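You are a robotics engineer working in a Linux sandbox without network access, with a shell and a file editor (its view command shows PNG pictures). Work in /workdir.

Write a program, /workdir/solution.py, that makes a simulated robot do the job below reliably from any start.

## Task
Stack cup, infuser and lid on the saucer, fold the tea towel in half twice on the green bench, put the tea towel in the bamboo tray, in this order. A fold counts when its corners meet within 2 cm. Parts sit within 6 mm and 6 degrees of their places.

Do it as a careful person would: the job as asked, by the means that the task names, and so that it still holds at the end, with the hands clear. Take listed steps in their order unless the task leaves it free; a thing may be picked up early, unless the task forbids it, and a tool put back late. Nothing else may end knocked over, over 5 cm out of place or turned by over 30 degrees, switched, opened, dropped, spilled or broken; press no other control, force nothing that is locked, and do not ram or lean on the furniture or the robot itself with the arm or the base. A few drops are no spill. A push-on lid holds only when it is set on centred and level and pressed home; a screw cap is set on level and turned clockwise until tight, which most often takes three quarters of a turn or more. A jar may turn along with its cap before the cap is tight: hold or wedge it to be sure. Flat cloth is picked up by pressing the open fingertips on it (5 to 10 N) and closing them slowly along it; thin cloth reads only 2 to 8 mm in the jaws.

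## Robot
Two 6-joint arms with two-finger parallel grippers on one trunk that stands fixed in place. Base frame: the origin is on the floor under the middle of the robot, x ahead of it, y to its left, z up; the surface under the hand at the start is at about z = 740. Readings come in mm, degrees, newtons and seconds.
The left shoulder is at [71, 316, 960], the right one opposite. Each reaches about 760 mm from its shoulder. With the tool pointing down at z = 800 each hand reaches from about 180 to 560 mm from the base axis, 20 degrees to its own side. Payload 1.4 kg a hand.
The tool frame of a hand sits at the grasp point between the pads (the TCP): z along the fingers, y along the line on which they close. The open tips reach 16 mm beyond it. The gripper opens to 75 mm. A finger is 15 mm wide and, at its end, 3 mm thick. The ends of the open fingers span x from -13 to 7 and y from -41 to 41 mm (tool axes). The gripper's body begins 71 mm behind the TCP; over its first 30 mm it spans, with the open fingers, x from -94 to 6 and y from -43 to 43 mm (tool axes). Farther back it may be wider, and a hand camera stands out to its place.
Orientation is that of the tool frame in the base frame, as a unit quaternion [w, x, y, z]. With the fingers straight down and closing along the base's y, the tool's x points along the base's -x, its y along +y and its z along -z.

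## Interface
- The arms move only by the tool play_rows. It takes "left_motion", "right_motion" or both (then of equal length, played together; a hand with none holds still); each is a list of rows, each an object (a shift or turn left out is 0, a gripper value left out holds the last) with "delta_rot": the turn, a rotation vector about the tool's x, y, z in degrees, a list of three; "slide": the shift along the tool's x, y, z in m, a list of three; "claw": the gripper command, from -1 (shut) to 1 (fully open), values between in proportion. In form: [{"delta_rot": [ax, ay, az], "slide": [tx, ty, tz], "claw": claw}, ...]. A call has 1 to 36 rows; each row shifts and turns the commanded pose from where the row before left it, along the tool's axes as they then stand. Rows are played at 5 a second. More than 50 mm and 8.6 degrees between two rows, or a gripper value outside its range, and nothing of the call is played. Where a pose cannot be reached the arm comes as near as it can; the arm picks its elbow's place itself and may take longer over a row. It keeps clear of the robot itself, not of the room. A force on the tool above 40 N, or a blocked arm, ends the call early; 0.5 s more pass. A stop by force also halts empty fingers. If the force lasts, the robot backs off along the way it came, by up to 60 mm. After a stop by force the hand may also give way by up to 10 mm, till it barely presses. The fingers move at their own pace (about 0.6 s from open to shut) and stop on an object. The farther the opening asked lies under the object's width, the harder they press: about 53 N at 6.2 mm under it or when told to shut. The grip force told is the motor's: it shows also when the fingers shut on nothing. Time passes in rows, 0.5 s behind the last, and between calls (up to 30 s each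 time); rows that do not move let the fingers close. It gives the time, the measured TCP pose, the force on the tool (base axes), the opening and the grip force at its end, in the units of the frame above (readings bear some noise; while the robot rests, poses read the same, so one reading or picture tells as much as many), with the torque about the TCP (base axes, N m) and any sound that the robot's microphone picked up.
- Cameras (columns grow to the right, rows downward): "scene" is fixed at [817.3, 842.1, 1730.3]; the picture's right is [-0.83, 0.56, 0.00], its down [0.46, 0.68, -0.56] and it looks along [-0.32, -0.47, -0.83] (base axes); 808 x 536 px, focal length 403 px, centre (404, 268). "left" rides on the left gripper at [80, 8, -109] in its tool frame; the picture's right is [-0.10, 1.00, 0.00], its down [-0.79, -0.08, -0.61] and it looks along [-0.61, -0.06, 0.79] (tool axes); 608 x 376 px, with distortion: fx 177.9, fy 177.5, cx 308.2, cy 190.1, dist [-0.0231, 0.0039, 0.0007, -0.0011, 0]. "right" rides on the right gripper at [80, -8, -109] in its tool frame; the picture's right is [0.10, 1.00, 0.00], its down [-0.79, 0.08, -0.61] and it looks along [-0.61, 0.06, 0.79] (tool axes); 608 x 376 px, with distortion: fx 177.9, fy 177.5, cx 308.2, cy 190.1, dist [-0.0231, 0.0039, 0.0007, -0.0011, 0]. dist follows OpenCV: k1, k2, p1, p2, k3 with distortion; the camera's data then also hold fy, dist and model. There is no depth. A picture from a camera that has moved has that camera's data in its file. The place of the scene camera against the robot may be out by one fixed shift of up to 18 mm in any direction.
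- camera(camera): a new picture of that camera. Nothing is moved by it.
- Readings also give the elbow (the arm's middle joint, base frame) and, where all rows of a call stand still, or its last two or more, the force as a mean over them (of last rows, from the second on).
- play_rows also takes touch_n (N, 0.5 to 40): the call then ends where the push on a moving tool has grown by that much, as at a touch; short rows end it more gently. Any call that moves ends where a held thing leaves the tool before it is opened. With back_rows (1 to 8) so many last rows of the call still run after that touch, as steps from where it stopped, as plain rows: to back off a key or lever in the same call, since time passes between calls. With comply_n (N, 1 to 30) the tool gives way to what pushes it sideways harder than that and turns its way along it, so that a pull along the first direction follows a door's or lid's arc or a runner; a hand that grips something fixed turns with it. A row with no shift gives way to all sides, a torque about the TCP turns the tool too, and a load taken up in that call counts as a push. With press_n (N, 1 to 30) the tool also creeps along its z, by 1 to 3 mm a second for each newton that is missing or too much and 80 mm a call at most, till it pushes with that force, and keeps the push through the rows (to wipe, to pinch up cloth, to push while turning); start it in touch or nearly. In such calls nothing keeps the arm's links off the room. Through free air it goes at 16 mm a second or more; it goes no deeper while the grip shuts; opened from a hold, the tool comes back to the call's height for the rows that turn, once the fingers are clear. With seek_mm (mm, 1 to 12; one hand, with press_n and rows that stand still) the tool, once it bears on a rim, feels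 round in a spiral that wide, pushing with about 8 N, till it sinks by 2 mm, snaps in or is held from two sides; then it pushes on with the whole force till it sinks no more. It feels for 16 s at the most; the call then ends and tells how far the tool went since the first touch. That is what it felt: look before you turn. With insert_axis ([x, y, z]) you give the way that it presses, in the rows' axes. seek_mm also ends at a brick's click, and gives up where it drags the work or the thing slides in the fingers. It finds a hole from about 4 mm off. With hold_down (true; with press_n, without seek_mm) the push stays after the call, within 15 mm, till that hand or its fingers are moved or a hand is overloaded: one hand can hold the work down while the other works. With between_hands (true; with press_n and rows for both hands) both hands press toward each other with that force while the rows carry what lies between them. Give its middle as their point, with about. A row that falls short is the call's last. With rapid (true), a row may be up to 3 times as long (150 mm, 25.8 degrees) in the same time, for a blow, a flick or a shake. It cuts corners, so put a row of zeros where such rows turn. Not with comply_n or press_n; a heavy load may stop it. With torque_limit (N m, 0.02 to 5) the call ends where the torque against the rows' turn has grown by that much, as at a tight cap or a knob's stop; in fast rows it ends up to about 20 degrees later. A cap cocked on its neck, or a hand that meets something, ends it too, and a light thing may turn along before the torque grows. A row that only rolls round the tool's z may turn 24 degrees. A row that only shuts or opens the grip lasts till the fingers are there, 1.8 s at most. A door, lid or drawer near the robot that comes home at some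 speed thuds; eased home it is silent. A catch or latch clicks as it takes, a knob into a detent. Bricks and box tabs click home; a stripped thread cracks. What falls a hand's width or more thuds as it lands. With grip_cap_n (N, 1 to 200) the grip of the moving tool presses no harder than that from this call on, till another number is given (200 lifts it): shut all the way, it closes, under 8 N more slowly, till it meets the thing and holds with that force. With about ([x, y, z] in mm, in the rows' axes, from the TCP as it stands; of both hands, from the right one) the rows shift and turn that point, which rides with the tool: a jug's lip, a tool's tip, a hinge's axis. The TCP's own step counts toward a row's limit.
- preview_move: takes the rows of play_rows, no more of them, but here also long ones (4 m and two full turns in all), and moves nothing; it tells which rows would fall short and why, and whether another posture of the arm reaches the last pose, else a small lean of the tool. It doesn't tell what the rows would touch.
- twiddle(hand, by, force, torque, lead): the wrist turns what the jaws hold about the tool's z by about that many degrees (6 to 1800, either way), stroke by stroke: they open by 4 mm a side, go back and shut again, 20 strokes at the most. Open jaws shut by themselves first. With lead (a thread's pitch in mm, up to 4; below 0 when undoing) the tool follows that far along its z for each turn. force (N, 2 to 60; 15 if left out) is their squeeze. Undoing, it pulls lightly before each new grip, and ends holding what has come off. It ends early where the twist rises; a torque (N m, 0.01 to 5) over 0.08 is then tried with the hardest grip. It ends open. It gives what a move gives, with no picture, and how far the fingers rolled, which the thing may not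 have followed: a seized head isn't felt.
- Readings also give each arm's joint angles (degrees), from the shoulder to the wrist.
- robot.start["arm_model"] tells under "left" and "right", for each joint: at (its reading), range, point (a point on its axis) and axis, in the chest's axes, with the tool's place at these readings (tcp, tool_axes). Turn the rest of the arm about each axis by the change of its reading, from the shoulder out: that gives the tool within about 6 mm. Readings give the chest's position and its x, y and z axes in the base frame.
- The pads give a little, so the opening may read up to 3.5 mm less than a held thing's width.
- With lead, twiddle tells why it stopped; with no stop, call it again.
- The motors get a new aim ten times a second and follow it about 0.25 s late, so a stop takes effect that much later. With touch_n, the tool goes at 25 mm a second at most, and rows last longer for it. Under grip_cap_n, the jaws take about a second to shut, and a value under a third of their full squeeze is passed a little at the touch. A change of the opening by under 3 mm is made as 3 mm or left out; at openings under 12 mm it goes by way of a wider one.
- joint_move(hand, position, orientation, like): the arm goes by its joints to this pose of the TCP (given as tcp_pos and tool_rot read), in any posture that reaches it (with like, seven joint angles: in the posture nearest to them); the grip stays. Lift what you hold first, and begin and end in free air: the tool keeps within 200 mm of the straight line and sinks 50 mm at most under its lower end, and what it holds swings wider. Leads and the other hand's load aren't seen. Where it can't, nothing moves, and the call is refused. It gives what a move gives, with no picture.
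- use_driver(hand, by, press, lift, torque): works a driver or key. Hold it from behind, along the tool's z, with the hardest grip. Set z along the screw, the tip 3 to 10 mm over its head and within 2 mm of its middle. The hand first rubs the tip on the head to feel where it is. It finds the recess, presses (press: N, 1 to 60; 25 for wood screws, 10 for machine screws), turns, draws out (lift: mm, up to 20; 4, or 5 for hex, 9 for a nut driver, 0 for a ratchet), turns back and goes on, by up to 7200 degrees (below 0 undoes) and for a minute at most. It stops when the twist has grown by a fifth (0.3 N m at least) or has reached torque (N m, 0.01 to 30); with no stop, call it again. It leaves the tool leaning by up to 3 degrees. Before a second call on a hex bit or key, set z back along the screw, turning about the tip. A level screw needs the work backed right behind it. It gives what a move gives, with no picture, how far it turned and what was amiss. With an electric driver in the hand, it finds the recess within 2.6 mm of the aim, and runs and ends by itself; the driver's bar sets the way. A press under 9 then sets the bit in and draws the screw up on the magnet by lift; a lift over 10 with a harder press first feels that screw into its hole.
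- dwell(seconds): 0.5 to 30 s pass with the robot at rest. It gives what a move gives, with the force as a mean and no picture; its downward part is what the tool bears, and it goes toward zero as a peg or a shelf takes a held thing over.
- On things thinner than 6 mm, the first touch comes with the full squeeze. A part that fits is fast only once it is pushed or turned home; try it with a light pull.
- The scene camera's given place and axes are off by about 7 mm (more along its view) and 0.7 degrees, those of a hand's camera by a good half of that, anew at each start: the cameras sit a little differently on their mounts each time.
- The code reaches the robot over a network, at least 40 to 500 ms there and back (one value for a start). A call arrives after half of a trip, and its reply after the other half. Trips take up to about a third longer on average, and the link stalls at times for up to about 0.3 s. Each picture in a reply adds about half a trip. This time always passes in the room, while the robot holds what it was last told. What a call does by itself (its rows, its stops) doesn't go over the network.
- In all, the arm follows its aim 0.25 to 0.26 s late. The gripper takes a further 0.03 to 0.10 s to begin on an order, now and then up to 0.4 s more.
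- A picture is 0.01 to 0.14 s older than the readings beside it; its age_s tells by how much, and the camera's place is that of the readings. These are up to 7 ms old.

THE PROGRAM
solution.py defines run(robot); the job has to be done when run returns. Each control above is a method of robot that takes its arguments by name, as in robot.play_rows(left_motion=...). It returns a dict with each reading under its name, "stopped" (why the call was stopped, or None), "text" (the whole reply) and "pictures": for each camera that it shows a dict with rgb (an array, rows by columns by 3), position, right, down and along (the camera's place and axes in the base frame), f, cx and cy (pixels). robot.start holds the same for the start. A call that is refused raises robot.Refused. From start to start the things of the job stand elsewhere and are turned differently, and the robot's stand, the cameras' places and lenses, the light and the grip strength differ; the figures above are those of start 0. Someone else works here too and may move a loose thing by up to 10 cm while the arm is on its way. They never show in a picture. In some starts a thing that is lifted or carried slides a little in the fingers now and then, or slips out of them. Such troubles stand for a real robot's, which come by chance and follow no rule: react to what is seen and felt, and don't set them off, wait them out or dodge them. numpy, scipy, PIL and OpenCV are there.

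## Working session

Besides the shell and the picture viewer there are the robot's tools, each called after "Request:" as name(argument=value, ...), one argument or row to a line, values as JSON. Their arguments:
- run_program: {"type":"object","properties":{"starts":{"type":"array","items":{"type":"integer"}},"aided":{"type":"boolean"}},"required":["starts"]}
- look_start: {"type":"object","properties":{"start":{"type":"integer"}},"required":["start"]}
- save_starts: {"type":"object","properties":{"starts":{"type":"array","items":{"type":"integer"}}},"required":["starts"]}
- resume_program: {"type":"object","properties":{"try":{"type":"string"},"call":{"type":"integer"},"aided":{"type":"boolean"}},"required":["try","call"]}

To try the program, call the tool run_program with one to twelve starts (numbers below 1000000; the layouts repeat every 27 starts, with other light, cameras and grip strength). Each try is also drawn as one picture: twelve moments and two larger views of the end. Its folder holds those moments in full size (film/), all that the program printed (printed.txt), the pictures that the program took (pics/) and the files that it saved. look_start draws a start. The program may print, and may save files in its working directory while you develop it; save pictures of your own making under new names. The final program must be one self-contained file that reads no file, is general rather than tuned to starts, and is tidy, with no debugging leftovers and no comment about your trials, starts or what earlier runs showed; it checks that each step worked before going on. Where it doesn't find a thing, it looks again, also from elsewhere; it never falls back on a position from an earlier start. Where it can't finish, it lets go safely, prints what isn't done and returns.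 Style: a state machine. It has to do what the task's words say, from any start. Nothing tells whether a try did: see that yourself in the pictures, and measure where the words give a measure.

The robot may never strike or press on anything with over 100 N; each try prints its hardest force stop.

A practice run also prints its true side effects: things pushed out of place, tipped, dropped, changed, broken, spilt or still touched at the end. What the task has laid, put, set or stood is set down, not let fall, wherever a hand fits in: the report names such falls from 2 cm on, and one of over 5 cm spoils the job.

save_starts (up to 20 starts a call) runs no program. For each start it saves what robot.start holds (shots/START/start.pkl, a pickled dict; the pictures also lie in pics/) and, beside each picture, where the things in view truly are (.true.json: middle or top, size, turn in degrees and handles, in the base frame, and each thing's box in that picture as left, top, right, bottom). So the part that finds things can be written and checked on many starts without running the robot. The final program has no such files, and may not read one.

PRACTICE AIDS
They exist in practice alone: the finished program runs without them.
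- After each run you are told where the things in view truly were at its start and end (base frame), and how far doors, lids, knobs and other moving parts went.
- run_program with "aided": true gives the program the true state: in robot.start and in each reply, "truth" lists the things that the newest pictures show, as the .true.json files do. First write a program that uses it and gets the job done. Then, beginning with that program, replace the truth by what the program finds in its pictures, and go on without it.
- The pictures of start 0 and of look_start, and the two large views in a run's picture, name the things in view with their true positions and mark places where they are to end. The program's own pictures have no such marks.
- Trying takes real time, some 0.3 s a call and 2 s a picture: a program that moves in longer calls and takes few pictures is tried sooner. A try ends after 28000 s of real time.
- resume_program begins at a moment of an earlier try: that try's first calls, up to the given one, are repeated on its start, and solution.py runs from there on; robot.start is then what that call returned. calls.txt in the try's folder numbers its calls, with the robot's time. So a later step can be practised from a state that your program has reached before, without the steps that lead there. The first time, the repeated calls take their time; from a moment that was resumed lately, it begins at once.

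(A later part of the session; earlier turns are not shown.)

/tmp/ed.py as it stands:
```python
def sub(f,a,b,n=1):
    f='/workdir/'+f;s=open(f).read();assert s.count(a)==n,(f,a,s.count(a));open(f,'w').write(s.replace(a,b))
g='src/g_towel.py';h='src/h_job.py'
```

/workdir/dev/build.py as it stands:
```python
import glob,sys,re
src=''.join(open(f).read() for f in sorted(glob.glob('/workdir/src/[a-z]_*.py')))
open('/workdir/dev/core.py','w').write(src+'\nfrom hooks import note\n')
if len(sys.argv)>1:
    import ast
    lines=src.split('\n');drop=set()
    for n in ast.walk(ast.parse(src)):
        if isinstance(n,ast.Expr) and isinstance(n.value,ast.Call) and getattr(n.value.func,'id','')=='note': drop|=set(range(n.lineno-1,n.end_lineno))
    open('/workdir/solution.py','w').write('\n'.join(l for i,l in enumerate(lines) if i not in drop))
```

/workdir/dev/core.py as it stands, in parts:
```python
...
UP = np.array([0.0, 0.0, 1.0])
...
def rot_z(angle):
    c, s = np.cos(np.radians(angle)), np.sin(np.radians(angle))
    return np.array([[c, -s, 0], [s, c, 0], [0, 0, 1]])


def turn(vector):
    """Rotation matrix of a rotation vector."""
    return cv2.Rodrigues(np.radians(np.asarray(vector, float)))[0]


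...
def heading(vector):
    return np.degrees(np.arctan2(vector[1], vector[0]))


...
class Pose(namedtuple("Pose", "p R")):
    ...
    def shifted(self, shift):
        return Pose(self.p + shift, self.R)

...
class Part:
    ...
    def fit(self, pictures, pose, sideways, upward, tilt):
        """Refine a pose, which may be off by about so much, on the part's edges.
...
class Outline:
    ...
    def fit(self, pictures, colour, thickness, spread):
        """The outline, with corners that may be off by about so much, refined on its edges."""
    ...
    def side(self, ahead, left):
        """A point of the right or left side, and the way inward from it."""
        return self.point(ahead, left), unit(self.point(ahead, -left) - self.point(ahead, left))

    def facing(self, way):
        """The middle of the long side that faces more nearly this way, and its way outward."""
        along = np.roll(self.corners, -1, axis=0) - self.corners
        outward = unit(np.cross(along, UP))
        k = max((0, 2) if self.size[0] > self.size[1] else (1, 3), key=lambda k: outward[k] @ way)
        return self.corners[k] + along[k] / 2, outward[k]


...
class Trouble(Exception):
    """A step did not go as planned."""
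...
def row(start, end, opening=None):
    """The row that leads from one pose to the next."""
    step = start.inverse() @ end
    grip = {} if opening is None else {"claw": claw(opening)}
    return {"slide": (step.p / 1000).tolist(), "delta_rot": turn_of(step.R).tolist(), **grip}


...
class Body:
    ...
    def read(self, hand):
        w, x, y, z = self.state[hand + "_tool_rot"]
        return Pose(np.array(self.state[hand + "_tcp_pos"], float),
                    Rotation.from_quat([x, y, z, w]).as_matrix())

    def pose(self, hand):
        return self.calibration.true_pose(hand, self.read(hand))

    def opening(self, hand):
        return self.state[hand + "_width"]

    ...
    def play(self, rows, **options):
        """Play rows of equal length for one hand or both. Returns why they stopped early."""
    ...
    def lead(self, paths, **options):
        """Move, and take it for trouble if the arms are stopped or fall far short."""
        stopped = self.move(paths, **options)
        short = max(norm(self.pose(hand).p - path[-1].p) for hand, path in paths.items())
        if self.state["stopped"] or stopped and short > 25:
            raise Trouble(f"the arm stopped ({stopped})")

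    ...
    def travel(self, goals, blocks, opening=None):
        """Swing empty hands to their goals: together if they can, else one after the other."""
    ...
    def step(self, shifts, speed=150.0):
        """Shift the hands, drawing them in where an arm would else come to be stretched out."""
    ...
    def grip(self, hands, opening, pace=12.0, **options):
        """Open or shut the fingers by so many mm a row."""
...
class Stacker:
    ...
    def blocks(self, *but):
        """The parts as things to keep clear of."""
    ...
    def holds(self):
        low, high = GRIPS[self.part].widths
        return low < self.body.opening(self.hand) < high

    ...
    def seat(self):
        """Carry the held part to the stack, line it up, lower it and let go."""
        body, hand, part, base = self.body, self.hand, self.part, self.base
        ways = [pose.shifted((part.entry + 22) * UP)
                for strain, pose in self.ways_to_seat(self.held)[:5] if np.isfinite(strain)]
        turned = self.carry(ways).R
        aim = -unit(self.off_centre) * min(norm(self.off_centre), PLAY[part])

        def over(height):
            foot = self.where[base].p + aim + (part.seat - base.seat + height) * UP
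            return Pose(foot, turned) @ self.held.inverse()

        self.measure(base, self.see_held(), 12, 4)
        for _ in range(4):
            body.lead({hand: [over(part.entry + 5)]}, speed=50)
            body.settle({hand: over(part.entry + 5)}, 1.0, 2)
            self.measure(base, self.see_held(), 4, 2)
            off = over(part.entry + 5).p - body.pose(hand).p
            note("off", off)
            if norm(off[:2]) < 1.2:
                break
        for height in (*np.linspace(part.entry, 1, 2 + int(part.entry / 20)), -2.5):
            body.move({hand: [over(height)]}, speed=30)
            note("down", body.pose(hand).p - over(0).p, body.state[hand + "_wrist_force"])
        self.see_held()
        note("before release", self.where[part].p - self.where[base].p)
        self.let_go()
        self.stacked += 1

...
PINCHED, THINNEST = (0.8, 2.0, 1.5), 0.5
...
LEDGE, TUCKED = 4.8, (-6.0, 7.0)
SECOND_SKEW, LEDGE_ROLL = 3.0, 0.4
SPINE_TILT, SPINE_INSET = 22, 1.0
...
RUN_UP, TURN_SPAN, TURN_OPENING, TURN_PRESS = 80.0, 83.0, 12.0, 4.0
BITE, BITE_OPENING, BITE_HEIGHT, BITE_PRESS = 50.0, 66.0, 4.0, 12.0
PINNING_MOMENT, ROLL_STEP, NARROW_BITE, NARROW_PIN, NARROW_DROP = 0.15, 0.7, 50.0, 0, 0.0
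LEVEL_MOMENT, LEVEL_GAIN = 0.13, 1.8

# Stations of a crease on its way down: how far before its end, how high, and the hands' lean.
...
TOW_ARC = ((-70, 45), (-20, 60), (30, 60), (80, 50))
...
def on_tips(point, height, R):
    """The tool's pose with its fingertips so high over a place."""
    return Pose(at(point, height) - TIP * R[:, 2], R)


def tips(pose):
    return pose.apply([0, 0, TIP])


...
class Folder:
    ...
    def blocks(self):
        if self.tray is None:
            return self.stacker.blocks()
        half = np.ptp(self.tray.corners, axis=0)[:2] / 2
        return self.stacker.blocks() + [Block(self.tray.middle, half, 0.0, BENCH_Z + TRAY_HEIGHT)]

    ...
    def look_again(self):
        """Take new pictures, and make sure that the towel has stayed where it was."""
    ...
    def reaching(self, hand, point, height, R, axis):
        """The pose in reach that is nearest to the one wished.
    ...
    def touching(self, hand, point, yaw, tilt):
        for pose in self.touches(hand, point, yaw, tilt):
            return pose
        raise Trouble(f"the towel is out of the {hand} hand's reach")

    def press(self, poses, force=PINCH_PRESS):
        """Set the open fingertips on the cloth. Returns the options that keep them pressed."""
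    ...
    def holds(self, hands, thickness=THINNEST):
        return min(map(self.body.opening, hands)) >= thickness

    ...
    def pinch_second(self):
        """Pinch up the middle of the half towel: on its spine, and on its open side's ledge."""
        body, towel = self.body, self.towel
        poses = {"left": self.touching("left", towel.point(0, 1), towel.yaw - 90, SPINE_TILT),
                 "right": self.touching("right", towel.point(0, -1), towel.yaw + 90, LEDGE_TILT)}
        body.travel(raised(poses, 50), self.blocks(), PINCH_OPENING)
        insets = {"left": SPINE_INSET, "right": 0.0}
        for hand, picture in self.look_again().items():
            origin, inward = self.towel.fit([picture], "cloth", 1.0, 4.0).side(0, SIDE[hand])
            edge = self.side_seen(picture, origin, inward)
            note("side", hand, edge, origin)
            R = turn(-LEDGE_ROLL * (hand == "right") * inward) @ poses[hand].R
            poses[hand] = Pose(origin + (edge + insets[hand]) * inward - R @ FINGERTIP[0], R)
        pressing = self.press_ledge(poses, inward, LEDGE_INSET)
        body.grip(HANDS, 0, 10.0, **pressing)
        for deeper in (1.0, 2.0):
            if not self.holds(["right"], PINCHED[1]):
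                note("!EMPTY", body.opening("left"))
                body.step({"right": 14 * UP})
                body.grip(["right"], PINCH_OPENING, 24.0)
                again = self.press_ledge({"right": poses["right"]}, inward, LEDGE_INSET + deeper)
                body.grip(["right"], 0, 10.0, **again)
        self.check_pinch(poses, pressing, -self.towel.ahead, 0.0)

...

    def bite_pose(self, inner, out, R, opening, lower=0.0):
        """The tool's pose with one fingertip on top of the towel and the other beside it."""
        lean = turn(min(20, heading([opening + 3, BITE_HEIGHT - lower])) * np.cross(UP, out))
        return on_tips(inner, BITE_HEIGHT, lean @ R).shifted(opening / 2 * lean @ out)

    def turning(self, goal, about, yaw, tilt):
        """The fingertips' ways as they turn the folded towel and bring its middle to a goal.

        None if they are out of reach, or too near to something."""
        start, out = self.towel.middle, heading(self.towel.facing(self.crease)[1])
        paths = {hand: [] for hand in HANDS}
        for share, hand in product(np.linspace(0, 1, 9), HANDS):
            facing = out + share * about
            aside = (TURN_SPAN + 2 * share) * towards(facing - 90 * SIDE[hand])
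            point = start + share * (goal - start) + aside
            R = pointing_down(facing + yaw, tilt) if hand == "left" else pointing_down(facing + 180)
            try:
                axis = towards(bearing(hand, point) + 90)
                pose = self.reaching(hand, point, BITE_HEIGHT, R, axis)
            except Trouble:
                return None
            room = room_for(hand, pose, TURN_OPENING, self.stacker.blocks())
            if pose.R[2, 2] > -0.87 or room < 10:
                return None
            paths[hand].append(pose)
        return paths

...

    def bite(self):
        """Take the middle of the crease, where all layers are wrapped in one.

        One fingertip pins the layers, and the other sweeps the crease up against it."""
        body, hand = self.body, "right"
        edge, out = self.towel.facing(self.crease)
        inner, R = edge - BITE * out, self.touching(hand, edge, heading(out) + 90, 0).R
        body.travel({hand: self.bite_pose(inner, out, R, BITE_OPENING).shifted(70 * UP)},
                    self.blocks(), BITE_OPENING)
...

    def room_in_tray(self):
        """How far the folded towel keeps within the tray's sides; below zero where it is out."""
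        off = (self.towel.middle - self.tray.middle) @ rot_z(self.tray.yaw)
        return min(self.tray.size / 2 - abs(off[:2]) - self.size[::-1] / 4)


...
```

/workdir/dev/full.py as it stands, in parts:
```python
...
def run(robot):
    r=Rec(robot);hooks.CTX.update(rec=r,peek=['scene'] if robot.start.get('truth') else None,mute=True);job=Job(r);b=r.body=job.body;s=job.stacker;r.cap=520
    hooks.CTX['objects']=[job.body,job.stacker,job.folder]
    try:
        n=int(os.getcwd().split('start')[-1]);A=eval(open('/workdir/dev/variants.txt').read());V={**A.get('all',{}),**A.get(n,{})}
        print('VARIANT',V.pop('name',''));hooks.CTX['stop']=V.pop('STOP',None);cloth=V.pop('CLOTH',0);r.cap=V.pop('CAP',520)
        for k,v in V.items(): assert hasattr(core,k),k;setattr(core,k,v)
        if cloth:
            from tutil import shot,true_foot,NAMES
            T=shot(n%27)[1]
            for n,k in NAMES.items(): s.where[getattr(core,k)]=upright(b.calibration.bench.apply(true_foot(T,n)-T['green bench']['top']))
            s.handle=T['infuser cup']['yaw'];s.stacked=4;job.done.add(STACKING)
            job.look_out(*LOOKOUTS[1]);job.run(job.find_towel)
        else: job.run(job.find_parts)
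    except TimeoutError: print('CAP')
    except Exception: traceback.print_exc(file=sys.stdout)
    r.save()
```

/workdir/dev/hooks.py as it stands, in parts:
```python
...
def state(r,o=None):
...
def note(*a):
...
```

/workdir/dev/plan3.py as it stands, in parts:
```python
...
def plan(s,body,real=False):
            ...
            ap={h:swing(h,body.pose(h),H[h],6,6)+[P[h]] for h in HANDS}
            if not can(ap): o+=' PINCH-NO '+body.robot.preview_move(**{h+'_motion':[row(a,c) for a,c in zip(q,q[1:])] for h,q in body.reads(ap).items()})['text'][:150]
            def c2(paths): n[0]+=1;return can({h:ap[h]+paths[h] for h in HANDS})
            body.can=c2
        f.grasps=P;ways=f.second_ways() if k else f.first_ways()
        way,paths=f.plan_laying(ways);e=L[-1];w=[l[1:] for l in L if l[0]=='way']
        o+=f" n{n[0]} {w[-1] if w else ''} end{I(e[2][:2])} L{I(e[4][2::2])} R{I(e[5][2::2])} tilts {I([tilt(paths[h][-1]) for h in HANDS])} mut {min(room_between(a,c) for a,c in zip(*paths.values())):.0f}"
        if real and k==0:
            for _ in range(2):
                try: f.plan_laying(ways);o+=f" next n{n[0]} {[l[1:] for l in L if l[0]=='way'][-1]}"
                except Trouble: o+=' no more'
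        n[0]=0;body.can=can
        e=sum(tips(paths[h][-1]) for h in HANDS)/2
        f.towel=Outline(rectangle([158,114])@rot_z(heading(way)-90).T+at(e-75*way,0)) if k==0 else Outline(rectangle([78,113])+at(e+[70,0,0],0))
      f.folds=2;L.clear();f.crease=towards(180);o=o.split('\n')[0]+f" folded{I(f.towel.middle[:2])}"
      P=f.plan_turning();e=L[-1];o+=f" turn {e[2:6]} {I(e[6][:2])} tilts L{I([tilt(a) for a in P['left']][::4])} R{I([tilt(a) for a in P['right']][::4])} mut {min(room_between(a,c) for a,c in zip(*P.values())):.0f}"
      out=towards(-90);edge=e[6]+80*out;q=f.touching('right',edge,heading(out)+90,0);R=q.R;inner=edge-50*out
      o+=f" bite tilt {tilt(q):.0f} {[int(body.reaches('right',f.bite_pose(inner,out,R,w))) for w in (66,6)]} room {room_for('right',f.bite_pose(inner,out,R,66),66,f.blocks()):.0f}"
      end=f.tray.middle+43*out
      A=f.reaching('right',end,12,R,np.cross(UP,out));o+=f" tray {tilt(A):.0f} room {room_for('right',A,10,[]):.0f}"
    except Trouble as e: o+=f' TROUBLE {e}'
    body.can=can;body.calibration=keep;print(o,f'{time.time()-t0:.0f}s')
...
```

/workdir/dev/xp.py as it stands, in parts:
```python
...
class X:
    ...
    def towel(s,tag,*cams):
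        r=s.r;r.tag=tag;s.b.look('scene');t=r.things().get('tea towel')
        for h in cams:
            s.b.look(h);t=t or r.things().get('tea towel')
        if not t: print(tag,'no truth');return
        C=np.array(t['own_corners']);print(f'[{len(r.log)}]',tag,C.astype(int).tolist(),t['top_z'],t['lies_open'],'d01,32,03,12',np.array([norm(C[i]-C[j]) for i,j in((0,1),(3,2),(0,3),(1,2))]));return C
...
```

View /tmp/a.png

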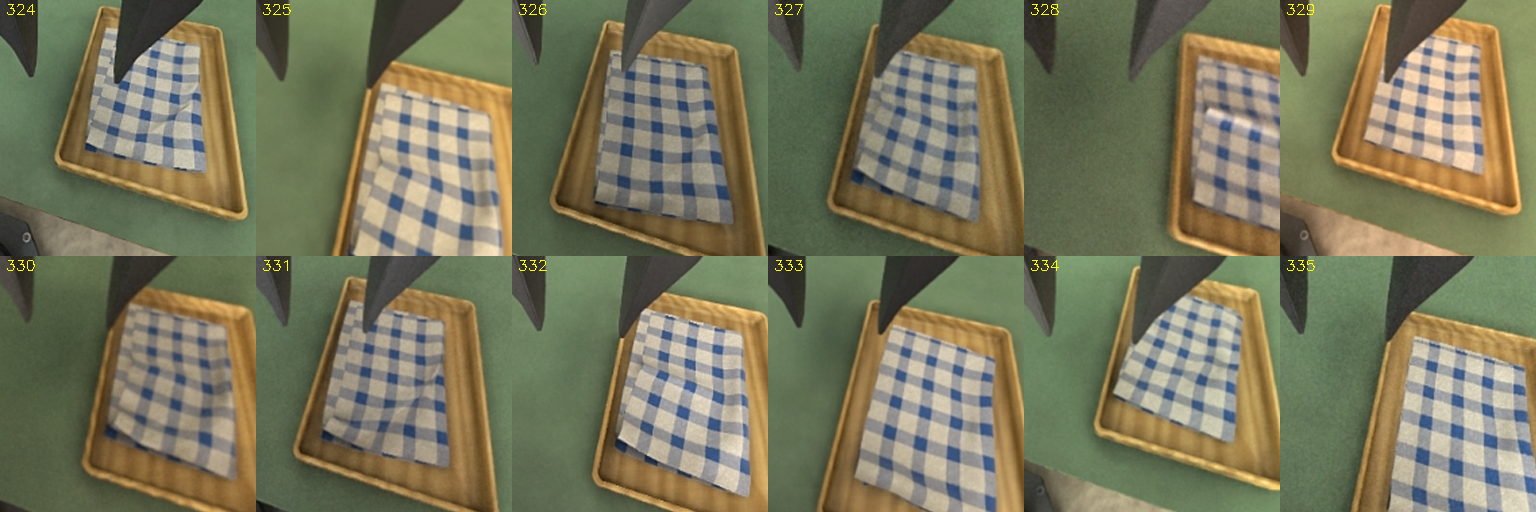

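```bash
cd /workdir && grep -E "state |way |slide|TUCK" runs/157_start335/notes.txt | awk '{printf "%s %s %s; ", $2,$3,$4}' | cut -c1-900; echo; python3 - <<'E'
exec(open('/tmp/ed.py').read())
f='src/g_towel.py'
s=open(f).read()
a=s.index("    def bite(self):");b=s.index("    def room_in_tray(self):")
s=s[:a]+'''    def pin(self, inner, out, R):
        """Press the right hand on, and lift its outer fingertip until the inner one bears on the
        towel. Returns the options that keep it pressed, and how far the tips then lie apart in
        height."""
        body = self.body
        poses = [self.bite_pose(inner, out, R, BITE_OPENING, height) for height in BITE_HEIGHTS]
        pressing = self.press({"right": poses[0].shifted(2 * UP)}, BITE_PRESS)
        for height, start, end in zip(BITE_HEIGHTS[1:], poses, poses[1:]):
            body.play({"right": [row(start, end), {}, {}]}, **pressing)
            note("roll", height, body.state["right_moment"][0])
            if np.cross(UP, out) @ body.state["right_moment"] > PINNING_MOMENT:
                break
        return pressing, height

    def bite(self):
        """Take the middle of the crease, where all layers are wrapped in one.

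        One fingertip pins the layers, and the other sweeps the crease up against it."""
        body, hand = self.body, "right"
        edge, out = self.towel.facing(self.crease)
        R = self.touching(hand, edge, heading(out) + 90, 0).R
        above = self.bite_pose(edge - 50 * out, out, R, BITE_OPENING, THICKNESS).shifted(70 * UP)
        body.travel({hand: above}, self.blocks(), BITE_OPENING)
        picture = self.look_again()[hand]
        edge = self.towel.fit([picture], "cloth", 5.0, 4.0).facing(out)[0]
        depth = (edge - self.towel.facing(-out)[0]) @ out
        inner = edge - np.clip(depth - BITE_FROM_HEM, *BITE_LIMITS) * out
        note("bite at", inner, out, depth, depth < 169)
        pressing, height = self.pin(inner, out, R)
        for _ in range(5):
            widths = np.linspace(body.opening(hand), 0, 1 + max(2, int(body.opening(hand) / 4)))
            poses = [self.bite_pose(inner, out, R, max(width, 6), height) for width in widths]
            rows = list(map(row, poses, poses[1:], widths[1:])) + [{}] * 2
            if not body.play({hand: rows}, **pressing):
                break
        note("!BITTEN", body.opening(hand), (tips(body.pose(hand)) - inner) @ out - 3)
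        if not self.holds([hand], PINCHED[2]):
            body.grip([hand], 50, 10.0)
            raise Trouble("the fingers did not take the towel's crease")
        self.grasps, self.crease = {hand: on_tips(inner, 0, R)}, out

    def put_in_tray(self):
        """Draw the towel by its crease over the tray's side, and lay it down within."""
        body, hand = self.body, "right"
        start, (wall, way) = tips(self.grasps[hand]), self.tray.side(0, 1)
        R = rot_z(heading(way) - heading(self.crease)) @ self.grasps[hand].R
        end = self.tray.middle + TOW_END * way
        stations = [(wall + past * way, height) for past, height in TOW_ARC]
        stations = [(start + 4 * way, 16), *stations, (end - 25 * way, 32), (end, 12)]
        path = [self.reaching(hand, *station, R, np.cross(UP, way)) for station in stations]
        for leg in (path[:3], path[3:]):
            body.lead({hand: leg}, speed=80)
            note("!towed", body.opening(hand))
            if not self.holds([hand]):
                raise Trouble("the towel has slipped from the hand")
        body.grip([hand], 36, 12.0)
        self.grasps = None
        body.step({hand: -50 * body.pose(hand).R[:, 2]}, 120)
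        body.step({hand: 70 * UP})
        note("!END")

'''+s[b:]
open(f,'w').write(s)
sub(f,'''BITE, BITE_OPENING, BITE_HEIGHT, BITE_PRESS = 50.0, 66.0, 4.0, 12.0
PINNING_MOMENT, ROLL_STEP, NARROW_BITE, NARROW_PIN, NARROW_DROP = 0.15, 0.7, 50.0, 0, 0.0
LEVEL_MOMENT, LEVEL_GAIN = 0.13, 1.8
''','''LEVEL_MOMENT, LEVEL_ROLL = 0.2, 0.25
THICKNESS = 4.0
BITE_FROM_HEM, BITE_LIMITS, BITE_OPENING, BITE_PRESS = 122.0, (38.0, 56.0), 66.0, 12.0
BITE_HEIGHTS, PINNING_MOMENT = THICKNESS - 0.7 * np.arange(7), 0.15
TOW_END = 56.0
''')
sub(f,'''    def bite_pose(self, inner, out, R, opening, lower=0.0):
        """The tool's pose with one fingertip on top of the towel and the other beside it."""
        lean = turn(min(20, heading([opening + 3, BITE_HEIGHT - lower])) * np.cross(UP, out))
        return on_tips(inner, BITE_HEIGHT, lean @ R).shifted(opening / 2 * lean @ out)
''','''    def bite_pose(self, inner, out, R, opening, height):
        """The tool's pose with one fingertip on top of the towel, so much higher than the other."""
        lean = turn(min(20, heading([opening + 3, height])) * np.cross(UP, out))
        return on_tips(inner, THICKNESS, lean @ R).shifted(opening / 2 * lean @ out)
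''')
sub(f,"self.reaching(hand, point, BITE_HEIGHT, R, axis)","self.reaching(hand, point, THICKNESS, R, axis)")
sub(f,'''        for _ in range(4):
            moments = {hand: axis @ body.state[hand + "_moment"] for hand in hands}
            note("level", *moments.values(), *(tips(body.pose(hand)) for hand in hands))
            if max(map(abs, moments.values())) < LEVEL_MOMENT:
                return
            rolls = {hand: LEVEL_GAIN * moments[hand] * axis @ body.pose(hand).R for hand in hands}
''','''        for _ in range(2):
            moments = np.array([axis @ body.state[hand + "_moment"] for hand in hands])
            note("level", *moments)
            angles = LEVEL_ROLL * np.sign(moments) * (abs(moments) > LEVEL_MOMENT)
            if not angles.any():
                return
            rolls = {hand: angle * axis @ body.pose(hand).R for hand, angle in zip(hands, angles)}
''')
sub(f,"R = turn(-LEDGE_ROLL * (hand == \"right\") * inward) @ poses[hand].R","R = turn(-PINCH_ROLL[hand] * inward) @ poses[hand].R")
sub(f,"SECOND_SKEW, LEDGE_ROLL = 3.0, 0.4","SECOND_SKEW, PINCH_ROLL = 3.0, {\"left\": 0.1, \"right\": 0.4}")
open('dev/variants.txt','w').write(str({'all':{'CLOTH':1}}))
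E
python3 dev/build.py && python3 -m pyflakes dev/core.py 2>&1 | head; grep -n "BITE\b\|BITE_HEIGHT\b\|LEDGE_ROLL" dev/core.py
```

```text
3] state find_towel; 8] state check_towel; 8] state slide_towel; 8] slide [130.3,0.0,0.0]; 31] state find_towel; 34] state check_towel; 34] state first_fold; 62] way -15; 138] state find_towel; 141] state check_towel; 141] state second_fold; 244] state find_towel; 249] state check_towel; 249] state turn_towel; 278] state find_towel; 282] state check_towel; 282] state move_towel; 324] state find_towel; 327] state check_tray; 

python3.13: No module named pyflakes
```

Request:
run_program(
  starts=[336,337,338,339,340,341,342,343,344,345,346,347],
  aided=true,
)

```text
start 336: the program ran to its end; ended at 261 s after 186 calls; force stops 0; side effects: none; picture: runs/158_start336/film.png
truly, at the start (base frame, mm): saucer middle [291.0, 284.0, 748.0], turned -21.0 degrees; infuser cup middle [503.0, 393.0, 776.0], turned -175.0 degrees; steel infuser middle [667.0, 73.0, 769.0], turned 131.0 degrees; cup lid middle [657.0, 306.0, 755.0], turned 75.0 degrees; tea towel middle [390.0, -107.0, 741.0], its own corners [[239.0, -336.0, 741.0], [549.0, -333.0, 741.0], [543.0, 124.0, 741.0], [229.0, 118.0, 743.0]], 99% lying open; green bench top [545.0, -100.0, 740.0], turned -90.0 degrees; linen tray top [395.0, -470.0, 745.0], turned -90.0 degrees; bamboo tray middle [395.0, -470.0, 755.0], turned -90.0 degrees
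truly, at the end (base frame, mm): saucer middle [291.0, 284.0, 748.0], turned -21.0 degrees; infuser cup middle [503.0, 393.0, 776.0], turned -175.0 degrees; steel infuser middle [667.0, 73.0, 769.0], turned 131.0 degrees; cup lid middle [657.0, 306.0, 755.0], turned 75.0 degrees; tea towel middle [391.0, -474.0, 749.0], its own corners [[491.0, -394.0, 746.0], [497.0, -404.0, 751.0], [498.0, -389.0, 750.0], [495.0, -391.0, 748.0]], 26% lying open; green bench top [545.0, -100.0, 740.0], turned -90.0 degrees; linen tray top [395.0, -470.0, 745.0], turned -90.0 degrees; bamboo tray middle [395.0, -470.0, 755.0], turned -90.0 degrees
VARIANT 
done: stack the tea set
done: fold the towel twice
done: put the towel in the tray

start 337: the program ran to its end; ended at 223 s after 182 calls; force stops 0; side effects: none; picture: runs/158_start337/film.png
truly, at the start (base frame, mm): saucer middle [356.0, 435.0, 748.0], turned 92.0 degrees; infuser cup middle [320.0, 268.0, 776.0], turned -38.0 degrees; steel infuser middle [668.0, 305.0, 769.0], turned 46.0 degrees; cup lid middle [548.0, 328.0, 755.0], turned 97.0 degrees; tea towel middle [490.0, -48.0, 741.0], its own corners [[363.0, -291.0, 741.0], [672.0, -257.0, 741.0], [619.0, 198.0, 741.0], [307.0, 160.0, 743.0]], 99% lying open; green bench top [595.0, -50.0, 740.0], turned -90.0 degrees; linen tray top [445.0, -420.0, 745.0], turned -90.0 degrees
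truly, at the end (base frame, mm): saucer middle [356.0, 435.0, 748.0], turned 92.0 degrees; infuser cup middle [320.0, 268.0, 776.0], turned -38.0 degrees; steel infuser middle [668.0, 305.0, 769.0], turned 46.0 degrees; cup lid middle [548.0, 328.0, 755.0], turned 97.0 degrees; tea towel middle [452.0, -410.0, 748.0], its own corners [[564.0, -352.0, 746.0], [566.0, -353.0, 751.0], [574.0, -346.0, 750.0], [570.0, -346.0, 748.0]], 26% lying open; green bench top [595.0, -50.0, 740.0], turned -90.0 degrees; linen tray top [445.0, -420.0, 745.0], turned -90.0 degrees; bamboo tray middle [445.0, -420.0, 755.0], turned -90.0 degrees
VARIANT 
done: stack the tea set
done: fold the towel twice
done: put the towel in the tray

start 338: the program ran to its end; ended at 205 s after 189 calls; force stops 0; side effects: none; picture: runs/158_start338/film.png
truly, at the start (base frame, mm): saucer middle [454.0, 385.0, 748.0], turned -179.0 degrees; infuser cup middle [322.0, 310.0, 776.0], turned -67.0 degrees; steel infuser middle [652.0, 352.0, 769.0], turned -8.0 degrees; cup lid middle [570.0, 512.0, 755.0], turned -163.0 degrees; tea towel middle [417.0, 13.0, 741.0], its own corners [[253.0, -207.0, 741.0], [564.0, -222.0, 741.0], [583.0, 235.0, 741.0], [269.0, 247.0, 743.0]], 99% lying open; green bench top [595.0, 0.0, 740.0], turned -90.0 degrees; linen tray top [445.0, -370.0, 745.0], turned -90.0 degrees
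truly, at the end (base frame, mm): saucer middle [454.0, 385.0, 748.0], turned -179.0 degrees; infuser cup middle [322.0, 310.0, 776.0], turned -67.0 degrees; steel infuser middle [652.0, 352.0, 769.0], turned -8.0 degrees; cup lid middle [570.0, 512.0, 755.0], turned -163.0 degrees; tea towel middle [445.0, -361.0, 749.0], its own corners [[551.0, -292.0, 746.0], [552.0, -301.0, 751.0], [560.0, -284.0, 750.0], [557.0, -285.0, 748.0]], 26% lying open; green bench top [595.0, 0.0, 740.0], turned -90.0 degrees; linen tray top [445.0, -370.0, 745.0], turned -90.0 degrees; bamboo tray middle [445.0, -370.0, 755.0], turned -90.0 degrees
VARIANT 
done: stack the tea set
done: fold the towel twice
done: put the towel in the tray

start 339: the program ran to its end; ended at 240 s after 214 calls; force stops 0; side effects: none; picture: runs/158_start339/film.png
truly, at the start (base frame, mm): saucer middle [374.0, 298.0, 748.0], turned -28.0 degrees; infuser cup middle [215.0, 325.0, 776.0], turned -73.0 degrees; steel infuser middle [579.0, 139.0, 769.0], turned 62.0 degrees; cup lid middle [489.0, 474.0, 755.0], turned -133.0 degrees; tea towel middle [341.0, -21.0, 741.0], its own corners [[203.0, -258.0, 741.0], [513.0, -238.0, 741.0], [481.0, 219.0, 741.0], [168.0, 195.0, 743.0]], 99% lying open; green bench top [495.0, -50.0, 740.0], turned -90.0 degrees; linen tray top [345.0, -420.0, 745.0], turned -90.0 degrees
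truly, at the end (base frame, mm): saucer middle [374.0, 298.0, 748.0], turned -28.0 degrees; infuser cup middle [215.0, 325.0, 776.0], turned -73.0 degrees; steel infuser middle [636.0, 131.0, 769.0], turned 47.0 degrees; cup lid middle [489.0, 474.0, 755.0], turned -133.0 degrees; tea towel middle [341.0, -421.0, 749.0], its own corners [[441.0, -343.0, 746.0], [441.0, -339.0, 751.0], [447.0, -338.0, 749.0], [446.0, -340.0, 748.0]], 25% lying open; green bench top [495.0, -50.0, 740.0], turned -90.0 degrees; linen tray top [345.0, -420.0, 745.0], turned -90.0 degrees; bamboo tray middle [345.0, -420.0, 755.0], turned -90.0 degrees
VARIANT 
done: stack the tea set
done: fold the towel twice
done: put the towel in the tray

start 340: the program ran to its end; ended at 214 s after 194 calls; force stops 0; side effects: none; picture: runs/158_start340/film.png
truly, at the start (base frame, mm): saucer middle [516.0, 313.0, 748.0], turned -82.0 degrees; infuser cup middle [318.0, 414.0, 776.0], turned 137.0 degrees; steel infuser middle [720.0, 327.0, 769.0], turned -131.0 degrees; cup lid middle [512.0, 450.0, 755.0], turned -92.0 degrees; tea towel middle [507.0, -9.0, 741.0], its own corners [[359.0, -240.0, 741.0], [670.0, -233.0, 741.0], [657.0, 224.0, 741.0], [343.0, 214.0, 743.0]], 99% lying open; green bench top [595.0, 0.0, 740.0], turned -90.0 degrees; linen tray top [445.0, -370.0, 745.0], turned -90.0 degrees; bamboo tray middle [445.0, -370.0, 755.0], turned -90.0 degrees
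truly, at the end (base frame, mm): saucer middle [516.0, 313.0, 748.0], turned -82.0 degrees; infuser cup middle [318.0, 414.0, 776.0], turned 137.0 degrees; steel infuser middle [720.0, 327.0, 769.0], turned -131.0 degrees; cup lid middle [512.0, 450.0, 755.0], turned -92.0 degrees; tea towel middle [442.0, -369.0, 749.0], its own corners [[545.0, -297.0, 746.0], [547.0, -298.0, 751.0], [552.0, -288.0, 749.0], [551.0, -290.0, 748.0]], 25% lying open; green bench top [595.0, 0.0, 740.0], turned -90.0 degrees; linen tray top [445.0, -370.0, 745.0], turned -90.0 degrees; bamboo tray middle [445.0, -370.0, 755.0], turned -90.0 degrees
VARIANT 
done: stack the tea set
done: fold the towel twice
done: put the towel in the tray

start 341: the program ran to its end; ended at 234 s after 194 calls; force stops 0; side effects: none; picture: runs/158_start341/film.png
truly, at the start (base frame, mm): saucer middle [460.0, 343.0, 748.0], turned -80.0 degrees; infuser cup middle [242.0, 377.0, 776.0], turned 62.0 degrees; steel infuser middle [599.0, 383.0, 769.0], turned 141.0 degrees; cup lid middle [731.0, 358.0, 755.0], turned 56.0 degrees; tea towel middle [378.0, -3.0, 741.0], its own corners [[230.0, -234.0, 741.0], [540.0, -228.0, 741.0], [529.0, 230.0, 741.0], [215.0, 221.0, 743.0]], 99% lying open; green bench top [545.0, 0.0, 740.0], turned -90.0 degrees; linen tray top [395.0, -370.0, 745.0], turned -90.0 degrees
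truly, at the end (base frame, mm): saucer middle [460.0, 343.0, 748.0], turned -80.0 degrees; infuser cup middle [242.0, 377.0, 776.0], turned 62.0 degrees; steel infuser middle [599.0, 383.0, 769.0], turned 141.0 degrees; cup lid middle [731.0, 358.0, 755.0], turned 56.0 degrees; tea towel middle [393.0, -360.0, 749.0], its own corners [[498.0, -284.0, 746.0], [492.0, -287.0, 751.0], [505.0, -281.0, 749.0], [502.0, -281.0, 748.0]], 26% lying open; green bench top [545.0, 0.0, 740.0], turned -90.0 degrees; linen tray top [395.0, -370.0, 745.0], turned -90.0 degrees; bamboo tray middle [395.0, -370.0, 755.0], turned -90.0 degrees
VARIANT 
done: stack the tea set
done: fold the towel twice
done: put the towel in the tray

start 342: the program ran to its end; ended at 230 s after 189 calls; force stops 0; side effects: none; picture: runs/158_start342/film.png
truly, at the start (base frame, mm): saucer middle [483.0, 215.0, 748.0], turned 9.0 degrees; infuser cup middle [241.0, 248.0, 776.0], turned -17.0 degrees; steel infuser middle [700.0, 361.0, 769.0], turned -157.0 degrees; cup lid middle [716.0, 233.0, 755.0], turned 120.0 degrees; tea towel middle [397.0, -108.0, 741.0], its own corners [[253.0, -341.0, 741.0], [563.0, -330.0, 741.0], [544.0, 127.0, 741.0], [230.0, 113.0, 743.0]], 99% lying open; green bench top [545.0, -100.0, 740.0], turned -90.0 degrees; linen tray top [395.0, -470.0, 745.0], turned -90.0 degrees
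truly, at the end (base frame, mm): saucer middle [483.0, 215.0, 748.0], turned 9.0 degrees; infuser cup middle [241.0, 248.0, 776.0], turned -17.0 degrees; steel infuser middle [700.0, 361.0, 769.0], turned -157.0 degrees; cup lid middle [716.0, 233.0, 755.0], turned 120.0 degrees; tea towel middle [396.0, -459.0, 749.0], its own corners [[500.0, -382.0, 746.0], [496.0, -393.0, 751.0], [507.0, -378.0, 750.0], [506.0, -380.0, 748.0]], 25% lying open; green bench top [545.0, -100.0, 740.0], turned -90.0 degrees; linen tray top [395.0, -470.0, 745.0], turned -90.0 degrees; bamboo tray middle [395.0, -470.0, 755.0], turned -90.0 degrees
VARIANT 
done: stack the tea set
done: fold the towel twice
done: put the towel in the tray

start 343: the program ran to its end; ended at 192 s after 203 calls; force stops 0; side effects: none; picture: runs/158_start343/film.png
truly, at the start (base frame, mm): saucer middle [400.0, 442.0, 748.0], turned -153.0 degrees; infuser cup middle [330.0, 254.0, 776.0], turned 37.0 degrees; steel infuser middle [613.0, 257.0, 769.0], turned 174.0 degrees; cup lid middle [542.0, 420.0, 755.0], turned -47.0 degrees; tea towel middle [376.0, -59.0, 741.0], its own corners [[215.0, -281.0, 741.0], [526.0, -292.0, 741.0], [539.0, 165.0, 741.0], [225.0, 173.0, 743.0]], 98% lying open; green bench top [545.0, -50.0, 740.0], turned -90.0 degrees; linen tray top [395.0, -420.0, 745.0], turned -90.0 degrees
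truly, at the end (base frame, mm): saucer middle [400.0, 442.0, 748.0], turned -153.0 degrees; infuser cup middle [330.0, 254.0, 776.0], turned 37.0 degrees; steel infuser middle [613.0, 257.0, 769.0], turned 174.0 degrees; cup lid middle [542.0, 420.0, 755.0], turned -47.0 degrees; tea towel middle [398.0, -410.0, 749.0], its own corners [[504.0, -335.0, 746.0], [497.0, -342.0, 751.0], [511.0, -332.0, 750.0], [511.0, -334.0, 748.0]], 26% lying open; green bench top [545.0, -50.0, 740.0], turned -90.0 degrees; linen tray top [395.0, -420.0, 745.0], turned -90.0 degrees; bamboo tray middle [395.0, -420.0, 755.0], turned -90.0 degrees
VARIANT 
done: stack the tea set
done: fold the towel twice
done: put the towel in the tray

start 344: the program ran to its end; ended at 218 s after 220 calls; force stops 0; side effects: none; picture: runs/158_start344/film.png
truly, at the start (base frame, mm): saucer middle [358.0, 265.0, 748.0], turned -102.0 degrees; infuser cup middle [212.0, 267.0, 776.0], turned 76.0 degrees; steel infuser middle [640.0, 184.0, 769.0], turned 113.0 degrees; cup lid middle [363.0, 417.0, 755.0], turned -109.0 degrees; tea towel middle [378.0, -42.0, 741.0], its own corners [[212.0, -260.0, 741.0], [522.0, -279.0, 741.0], [547.0, 178.0, 741.0], [234.0, 194.0, 743.0]], 99% lying open; green bench top [495.0, -50.0, 740.0], turned -90.0 degrees; linen tray top [345.0, -420.0, 745.0], turned -90.0 degrees; bamboo tray middle [345.0, -420.0, 755.0], turned -90.0 degrees
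truly, at the end (base frame, mm): saucer middle [358.0, 265.0, 748.0], turned -102.0 degrees; infuser cup middle [212.0, 267.0, 776.0], turned 76.0 degrees; steel infuser middle [640.0, 184.0, 769.0], turned 113.0 degrees; cup lid middle [363.0, 417.0, 755.0], turned -109.0 degrees; tea towel middle [348.0, -408.0, 749.0], its own corners [[455.0, -337.0, 746.0], [454.0, -346.0, 751.0], [463.0, -334.0, 750.0], [462.0, -335.0, 748.0]], 26% lying open; green bench top [495.0, -50.0, 740.0], turned -90.0 degrees; linen tray top [345.0, -420.0, 745.0], turned -90.0 degrees; bamboo tray middle [345.0, -420.0, 755.0], turned -90.0 degrees
VARIANT 
done: stack the tea set
done: fold the towel twice
done: put the towel in the tray

start 345: the program ran to its end; ended at 215 s after 179 calls; force stops 0; side effects: none; picture: runs/158_start345/film.png
truly, at the start (base frame, mm): saucer middle [493.0, 241.0, 748.0], turned -91.0 degrees; infuser cup middle [328.0, 221.0, 776.0], turned -2.0 degrees; steel infuser middle [675.0, 129.0, 769.0], turned 106.0 degrees; cup lid middle [557.0, 397.0, 755.0], turned 39.0 degrees; tea towel middle [460.0, -95.0, 741.0], its own corners [[305.0, -322.0, 741.0], [616.0, -324.0, 741.0], [617.0, 134.0, 741.0], [303.0, 133.0, 743.0]], 100% lying open; green bench top [595.0, -100.0, 740.0], turned -90.0 degrees; linen tray top [445.0, -470.0, 745.0], turned -90.0 degrees; bamboo tray middle [445.0, -470.0, 755.0], turned -90.0 degrees
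truly, at the end (base frame, mm): saucer middle [493.0, 241.0, 748.0], turned -91.0 degrees; infuser cup middle [328.0, 221.0, 776.0], turned -2.0 degrees; steel infuser middle [675.0, 129.0, 769.0], turned 106.0 degrees; cup lid middle [557.0, 397.0, 755.0], turned 39.0 degrees; tea towel middle [442.0, -463.0, 749.0], its own corners [[546.0, -389.0, 746.0], [546.0, -399.0, 751.0], [554.0, -382.0, 750.0], [553.0, -384.0, 748.0]], 26% lying open; green bench top [595.0, -100.0, 740.0], turned -90.0 degrees; linen tray top [445.0, -470.0, 745.0], turned -90.0 degrees; bamboo tray middle [445.0, -470.0, 755.0], turned -90.0 degrees
VARIANT 
done: stack the tea set
done: fold the towel twice
done: put the towel in the tray

start 346: the program ran to its end; ended at 248 s after 204 calls; force stops 0; side effects: none; picture: runs/158_start346/film.png
truly, at the start (base frame, mm): saucer middle [382.0, 490.0, 748.0], turned 90.0 degrees; infuser cup middle [291.0, 305.0, 776.0], turned 139.0 degrees; steel infuser middle [534.0, 354.0, 769.0], turned 4.0 degrees; cup lid middle [660.0, 500.0, 755.0], turned 4.0 degrees; tea towel middle [459.0, 31.0, 741.0], its own corners [[253.0, -151.0, 741.0], [554.0, -229.0, 741.0], [668.0, 214.0, 741.0], [363.0, 291.0, 743.0]], 99% lying open; green bench top [545.0, 0.0, 740.0], turned -90.0 degrees; linen tray top [395.0, -370.0, 745.0], turned -90.0 degrees; bamboo tray middle [395.0, -370.0, 755.0], turned -90.0 degrees
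truly, at the end (base frame, mm): saucer middle [382.0, 490.0, 748.0], turned 90.0 degrees; infuser cup middle [291.0, 305.0, 776.0], turned 139.0 degrees; steel infuser middle [534.0, 354.0, 769.0], turned 4.0 degrees; cup lid middle [660.0, 500.0, 755.0], turned 4.0 degrees; tea towel middle [400.0, -370.0, 751.0], its own corners [[511.0, -327.0, 746.0], [522.0, -320.0, 750.0], [529.0, -322.0, 748.0], [521.0, -320.0, 747.0]], 25% lying open; green bench top [545.0, 0.0, 740.0], turned -90.0 degrees; linen tray top [395.0, -370.0, 745.0], turned -90.0 degrees; bamboo tray middle [395.0, -370.0, 755.0], turned -90.0 degrees
VARIANT 
check_tray: the towel lies across the tray's side
check_tray: the towel lies across the tray's side
check_tray: the towel lies across the tray's side
check_tray: the towel lies across the tray's side
check_tray: the towel lies across the tray's side
check_tray: the towel lies across the tray's side
done: stack the tea set
done: fold the towel twice
not done: put the towel in the tray

start 347: the program ran to its end; ended at 285 s after 307 calls; force stops 3, the hardest at 71 N; side effects: none; picture: runs/158_start347/film.png
truly, at the start (base frame, mm): saucer middle [557.0, 174.0, 748.0], turned -101.0 degrees; infuser cup middle [374.0, 231.0, 776.0], turned -69.0 degrees; steel infuser middle [737.0, 51.0, 769.0], turned -79.0 degrees; cup lid middle [531.0, 325.0, 755.0], turned 115.0 degrees; tea towel middle [510.0, -145.0, 741.0], its own corners [[355.0, -372.0, 741.0], [666.0, -374.0, 741.0], [667.0, 84.0, 741.0], [353.0, 83.0, 743.0]], 100% lying open; green bench top [645.0, -150.0, 740.0], turned -90.0 degrees; linen tray top [495.0, -520.0, 745.0], turned -90.0 degrees
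truly, at the end (base frame, mm): saucer middle [557.0, 174.0, 748.0], turned -101.0 degrees; infuser cup middle [374.0, 231.0, 776.0], turned -69.0 degrees; steel infuser middle [737.0, 51.0, 769.0], turned -79.0 degrees; cup lid middle [531.0, 325.0, 755.0], turned 115.0 degrees; tea towel middle [510.0, -132.0, 744.0], its own corners [[335.0, -165.0, 741.0], [586.0, -292.0, 743.0], [597.0, -298.0, 741.0], [357.0, -105.0, 742.0]], 48% lying open; green bench top [645.0, -150.0, 740.0], turned -90.0 degrees; linen tray top [495.0, -520.0, 745.0], turned -90.0 degrees; bamboo tray middle [495.0, -520.0, 755.0], turned -90.0 degrees
VARIANT 
second_fold: the pinch did not take the towel well
second_fold: the pinch did not take the towel well
second_fold: the towel is out of the left hand's reach
second_fold: the towel is out of the left hand's reach
second_fold: the towel is out of the left hand's reach
second_fold: the towel is out of the left hand's reach
done: stack the tea set
not done: fold the towel twice
not done: put the towel in the tray
```

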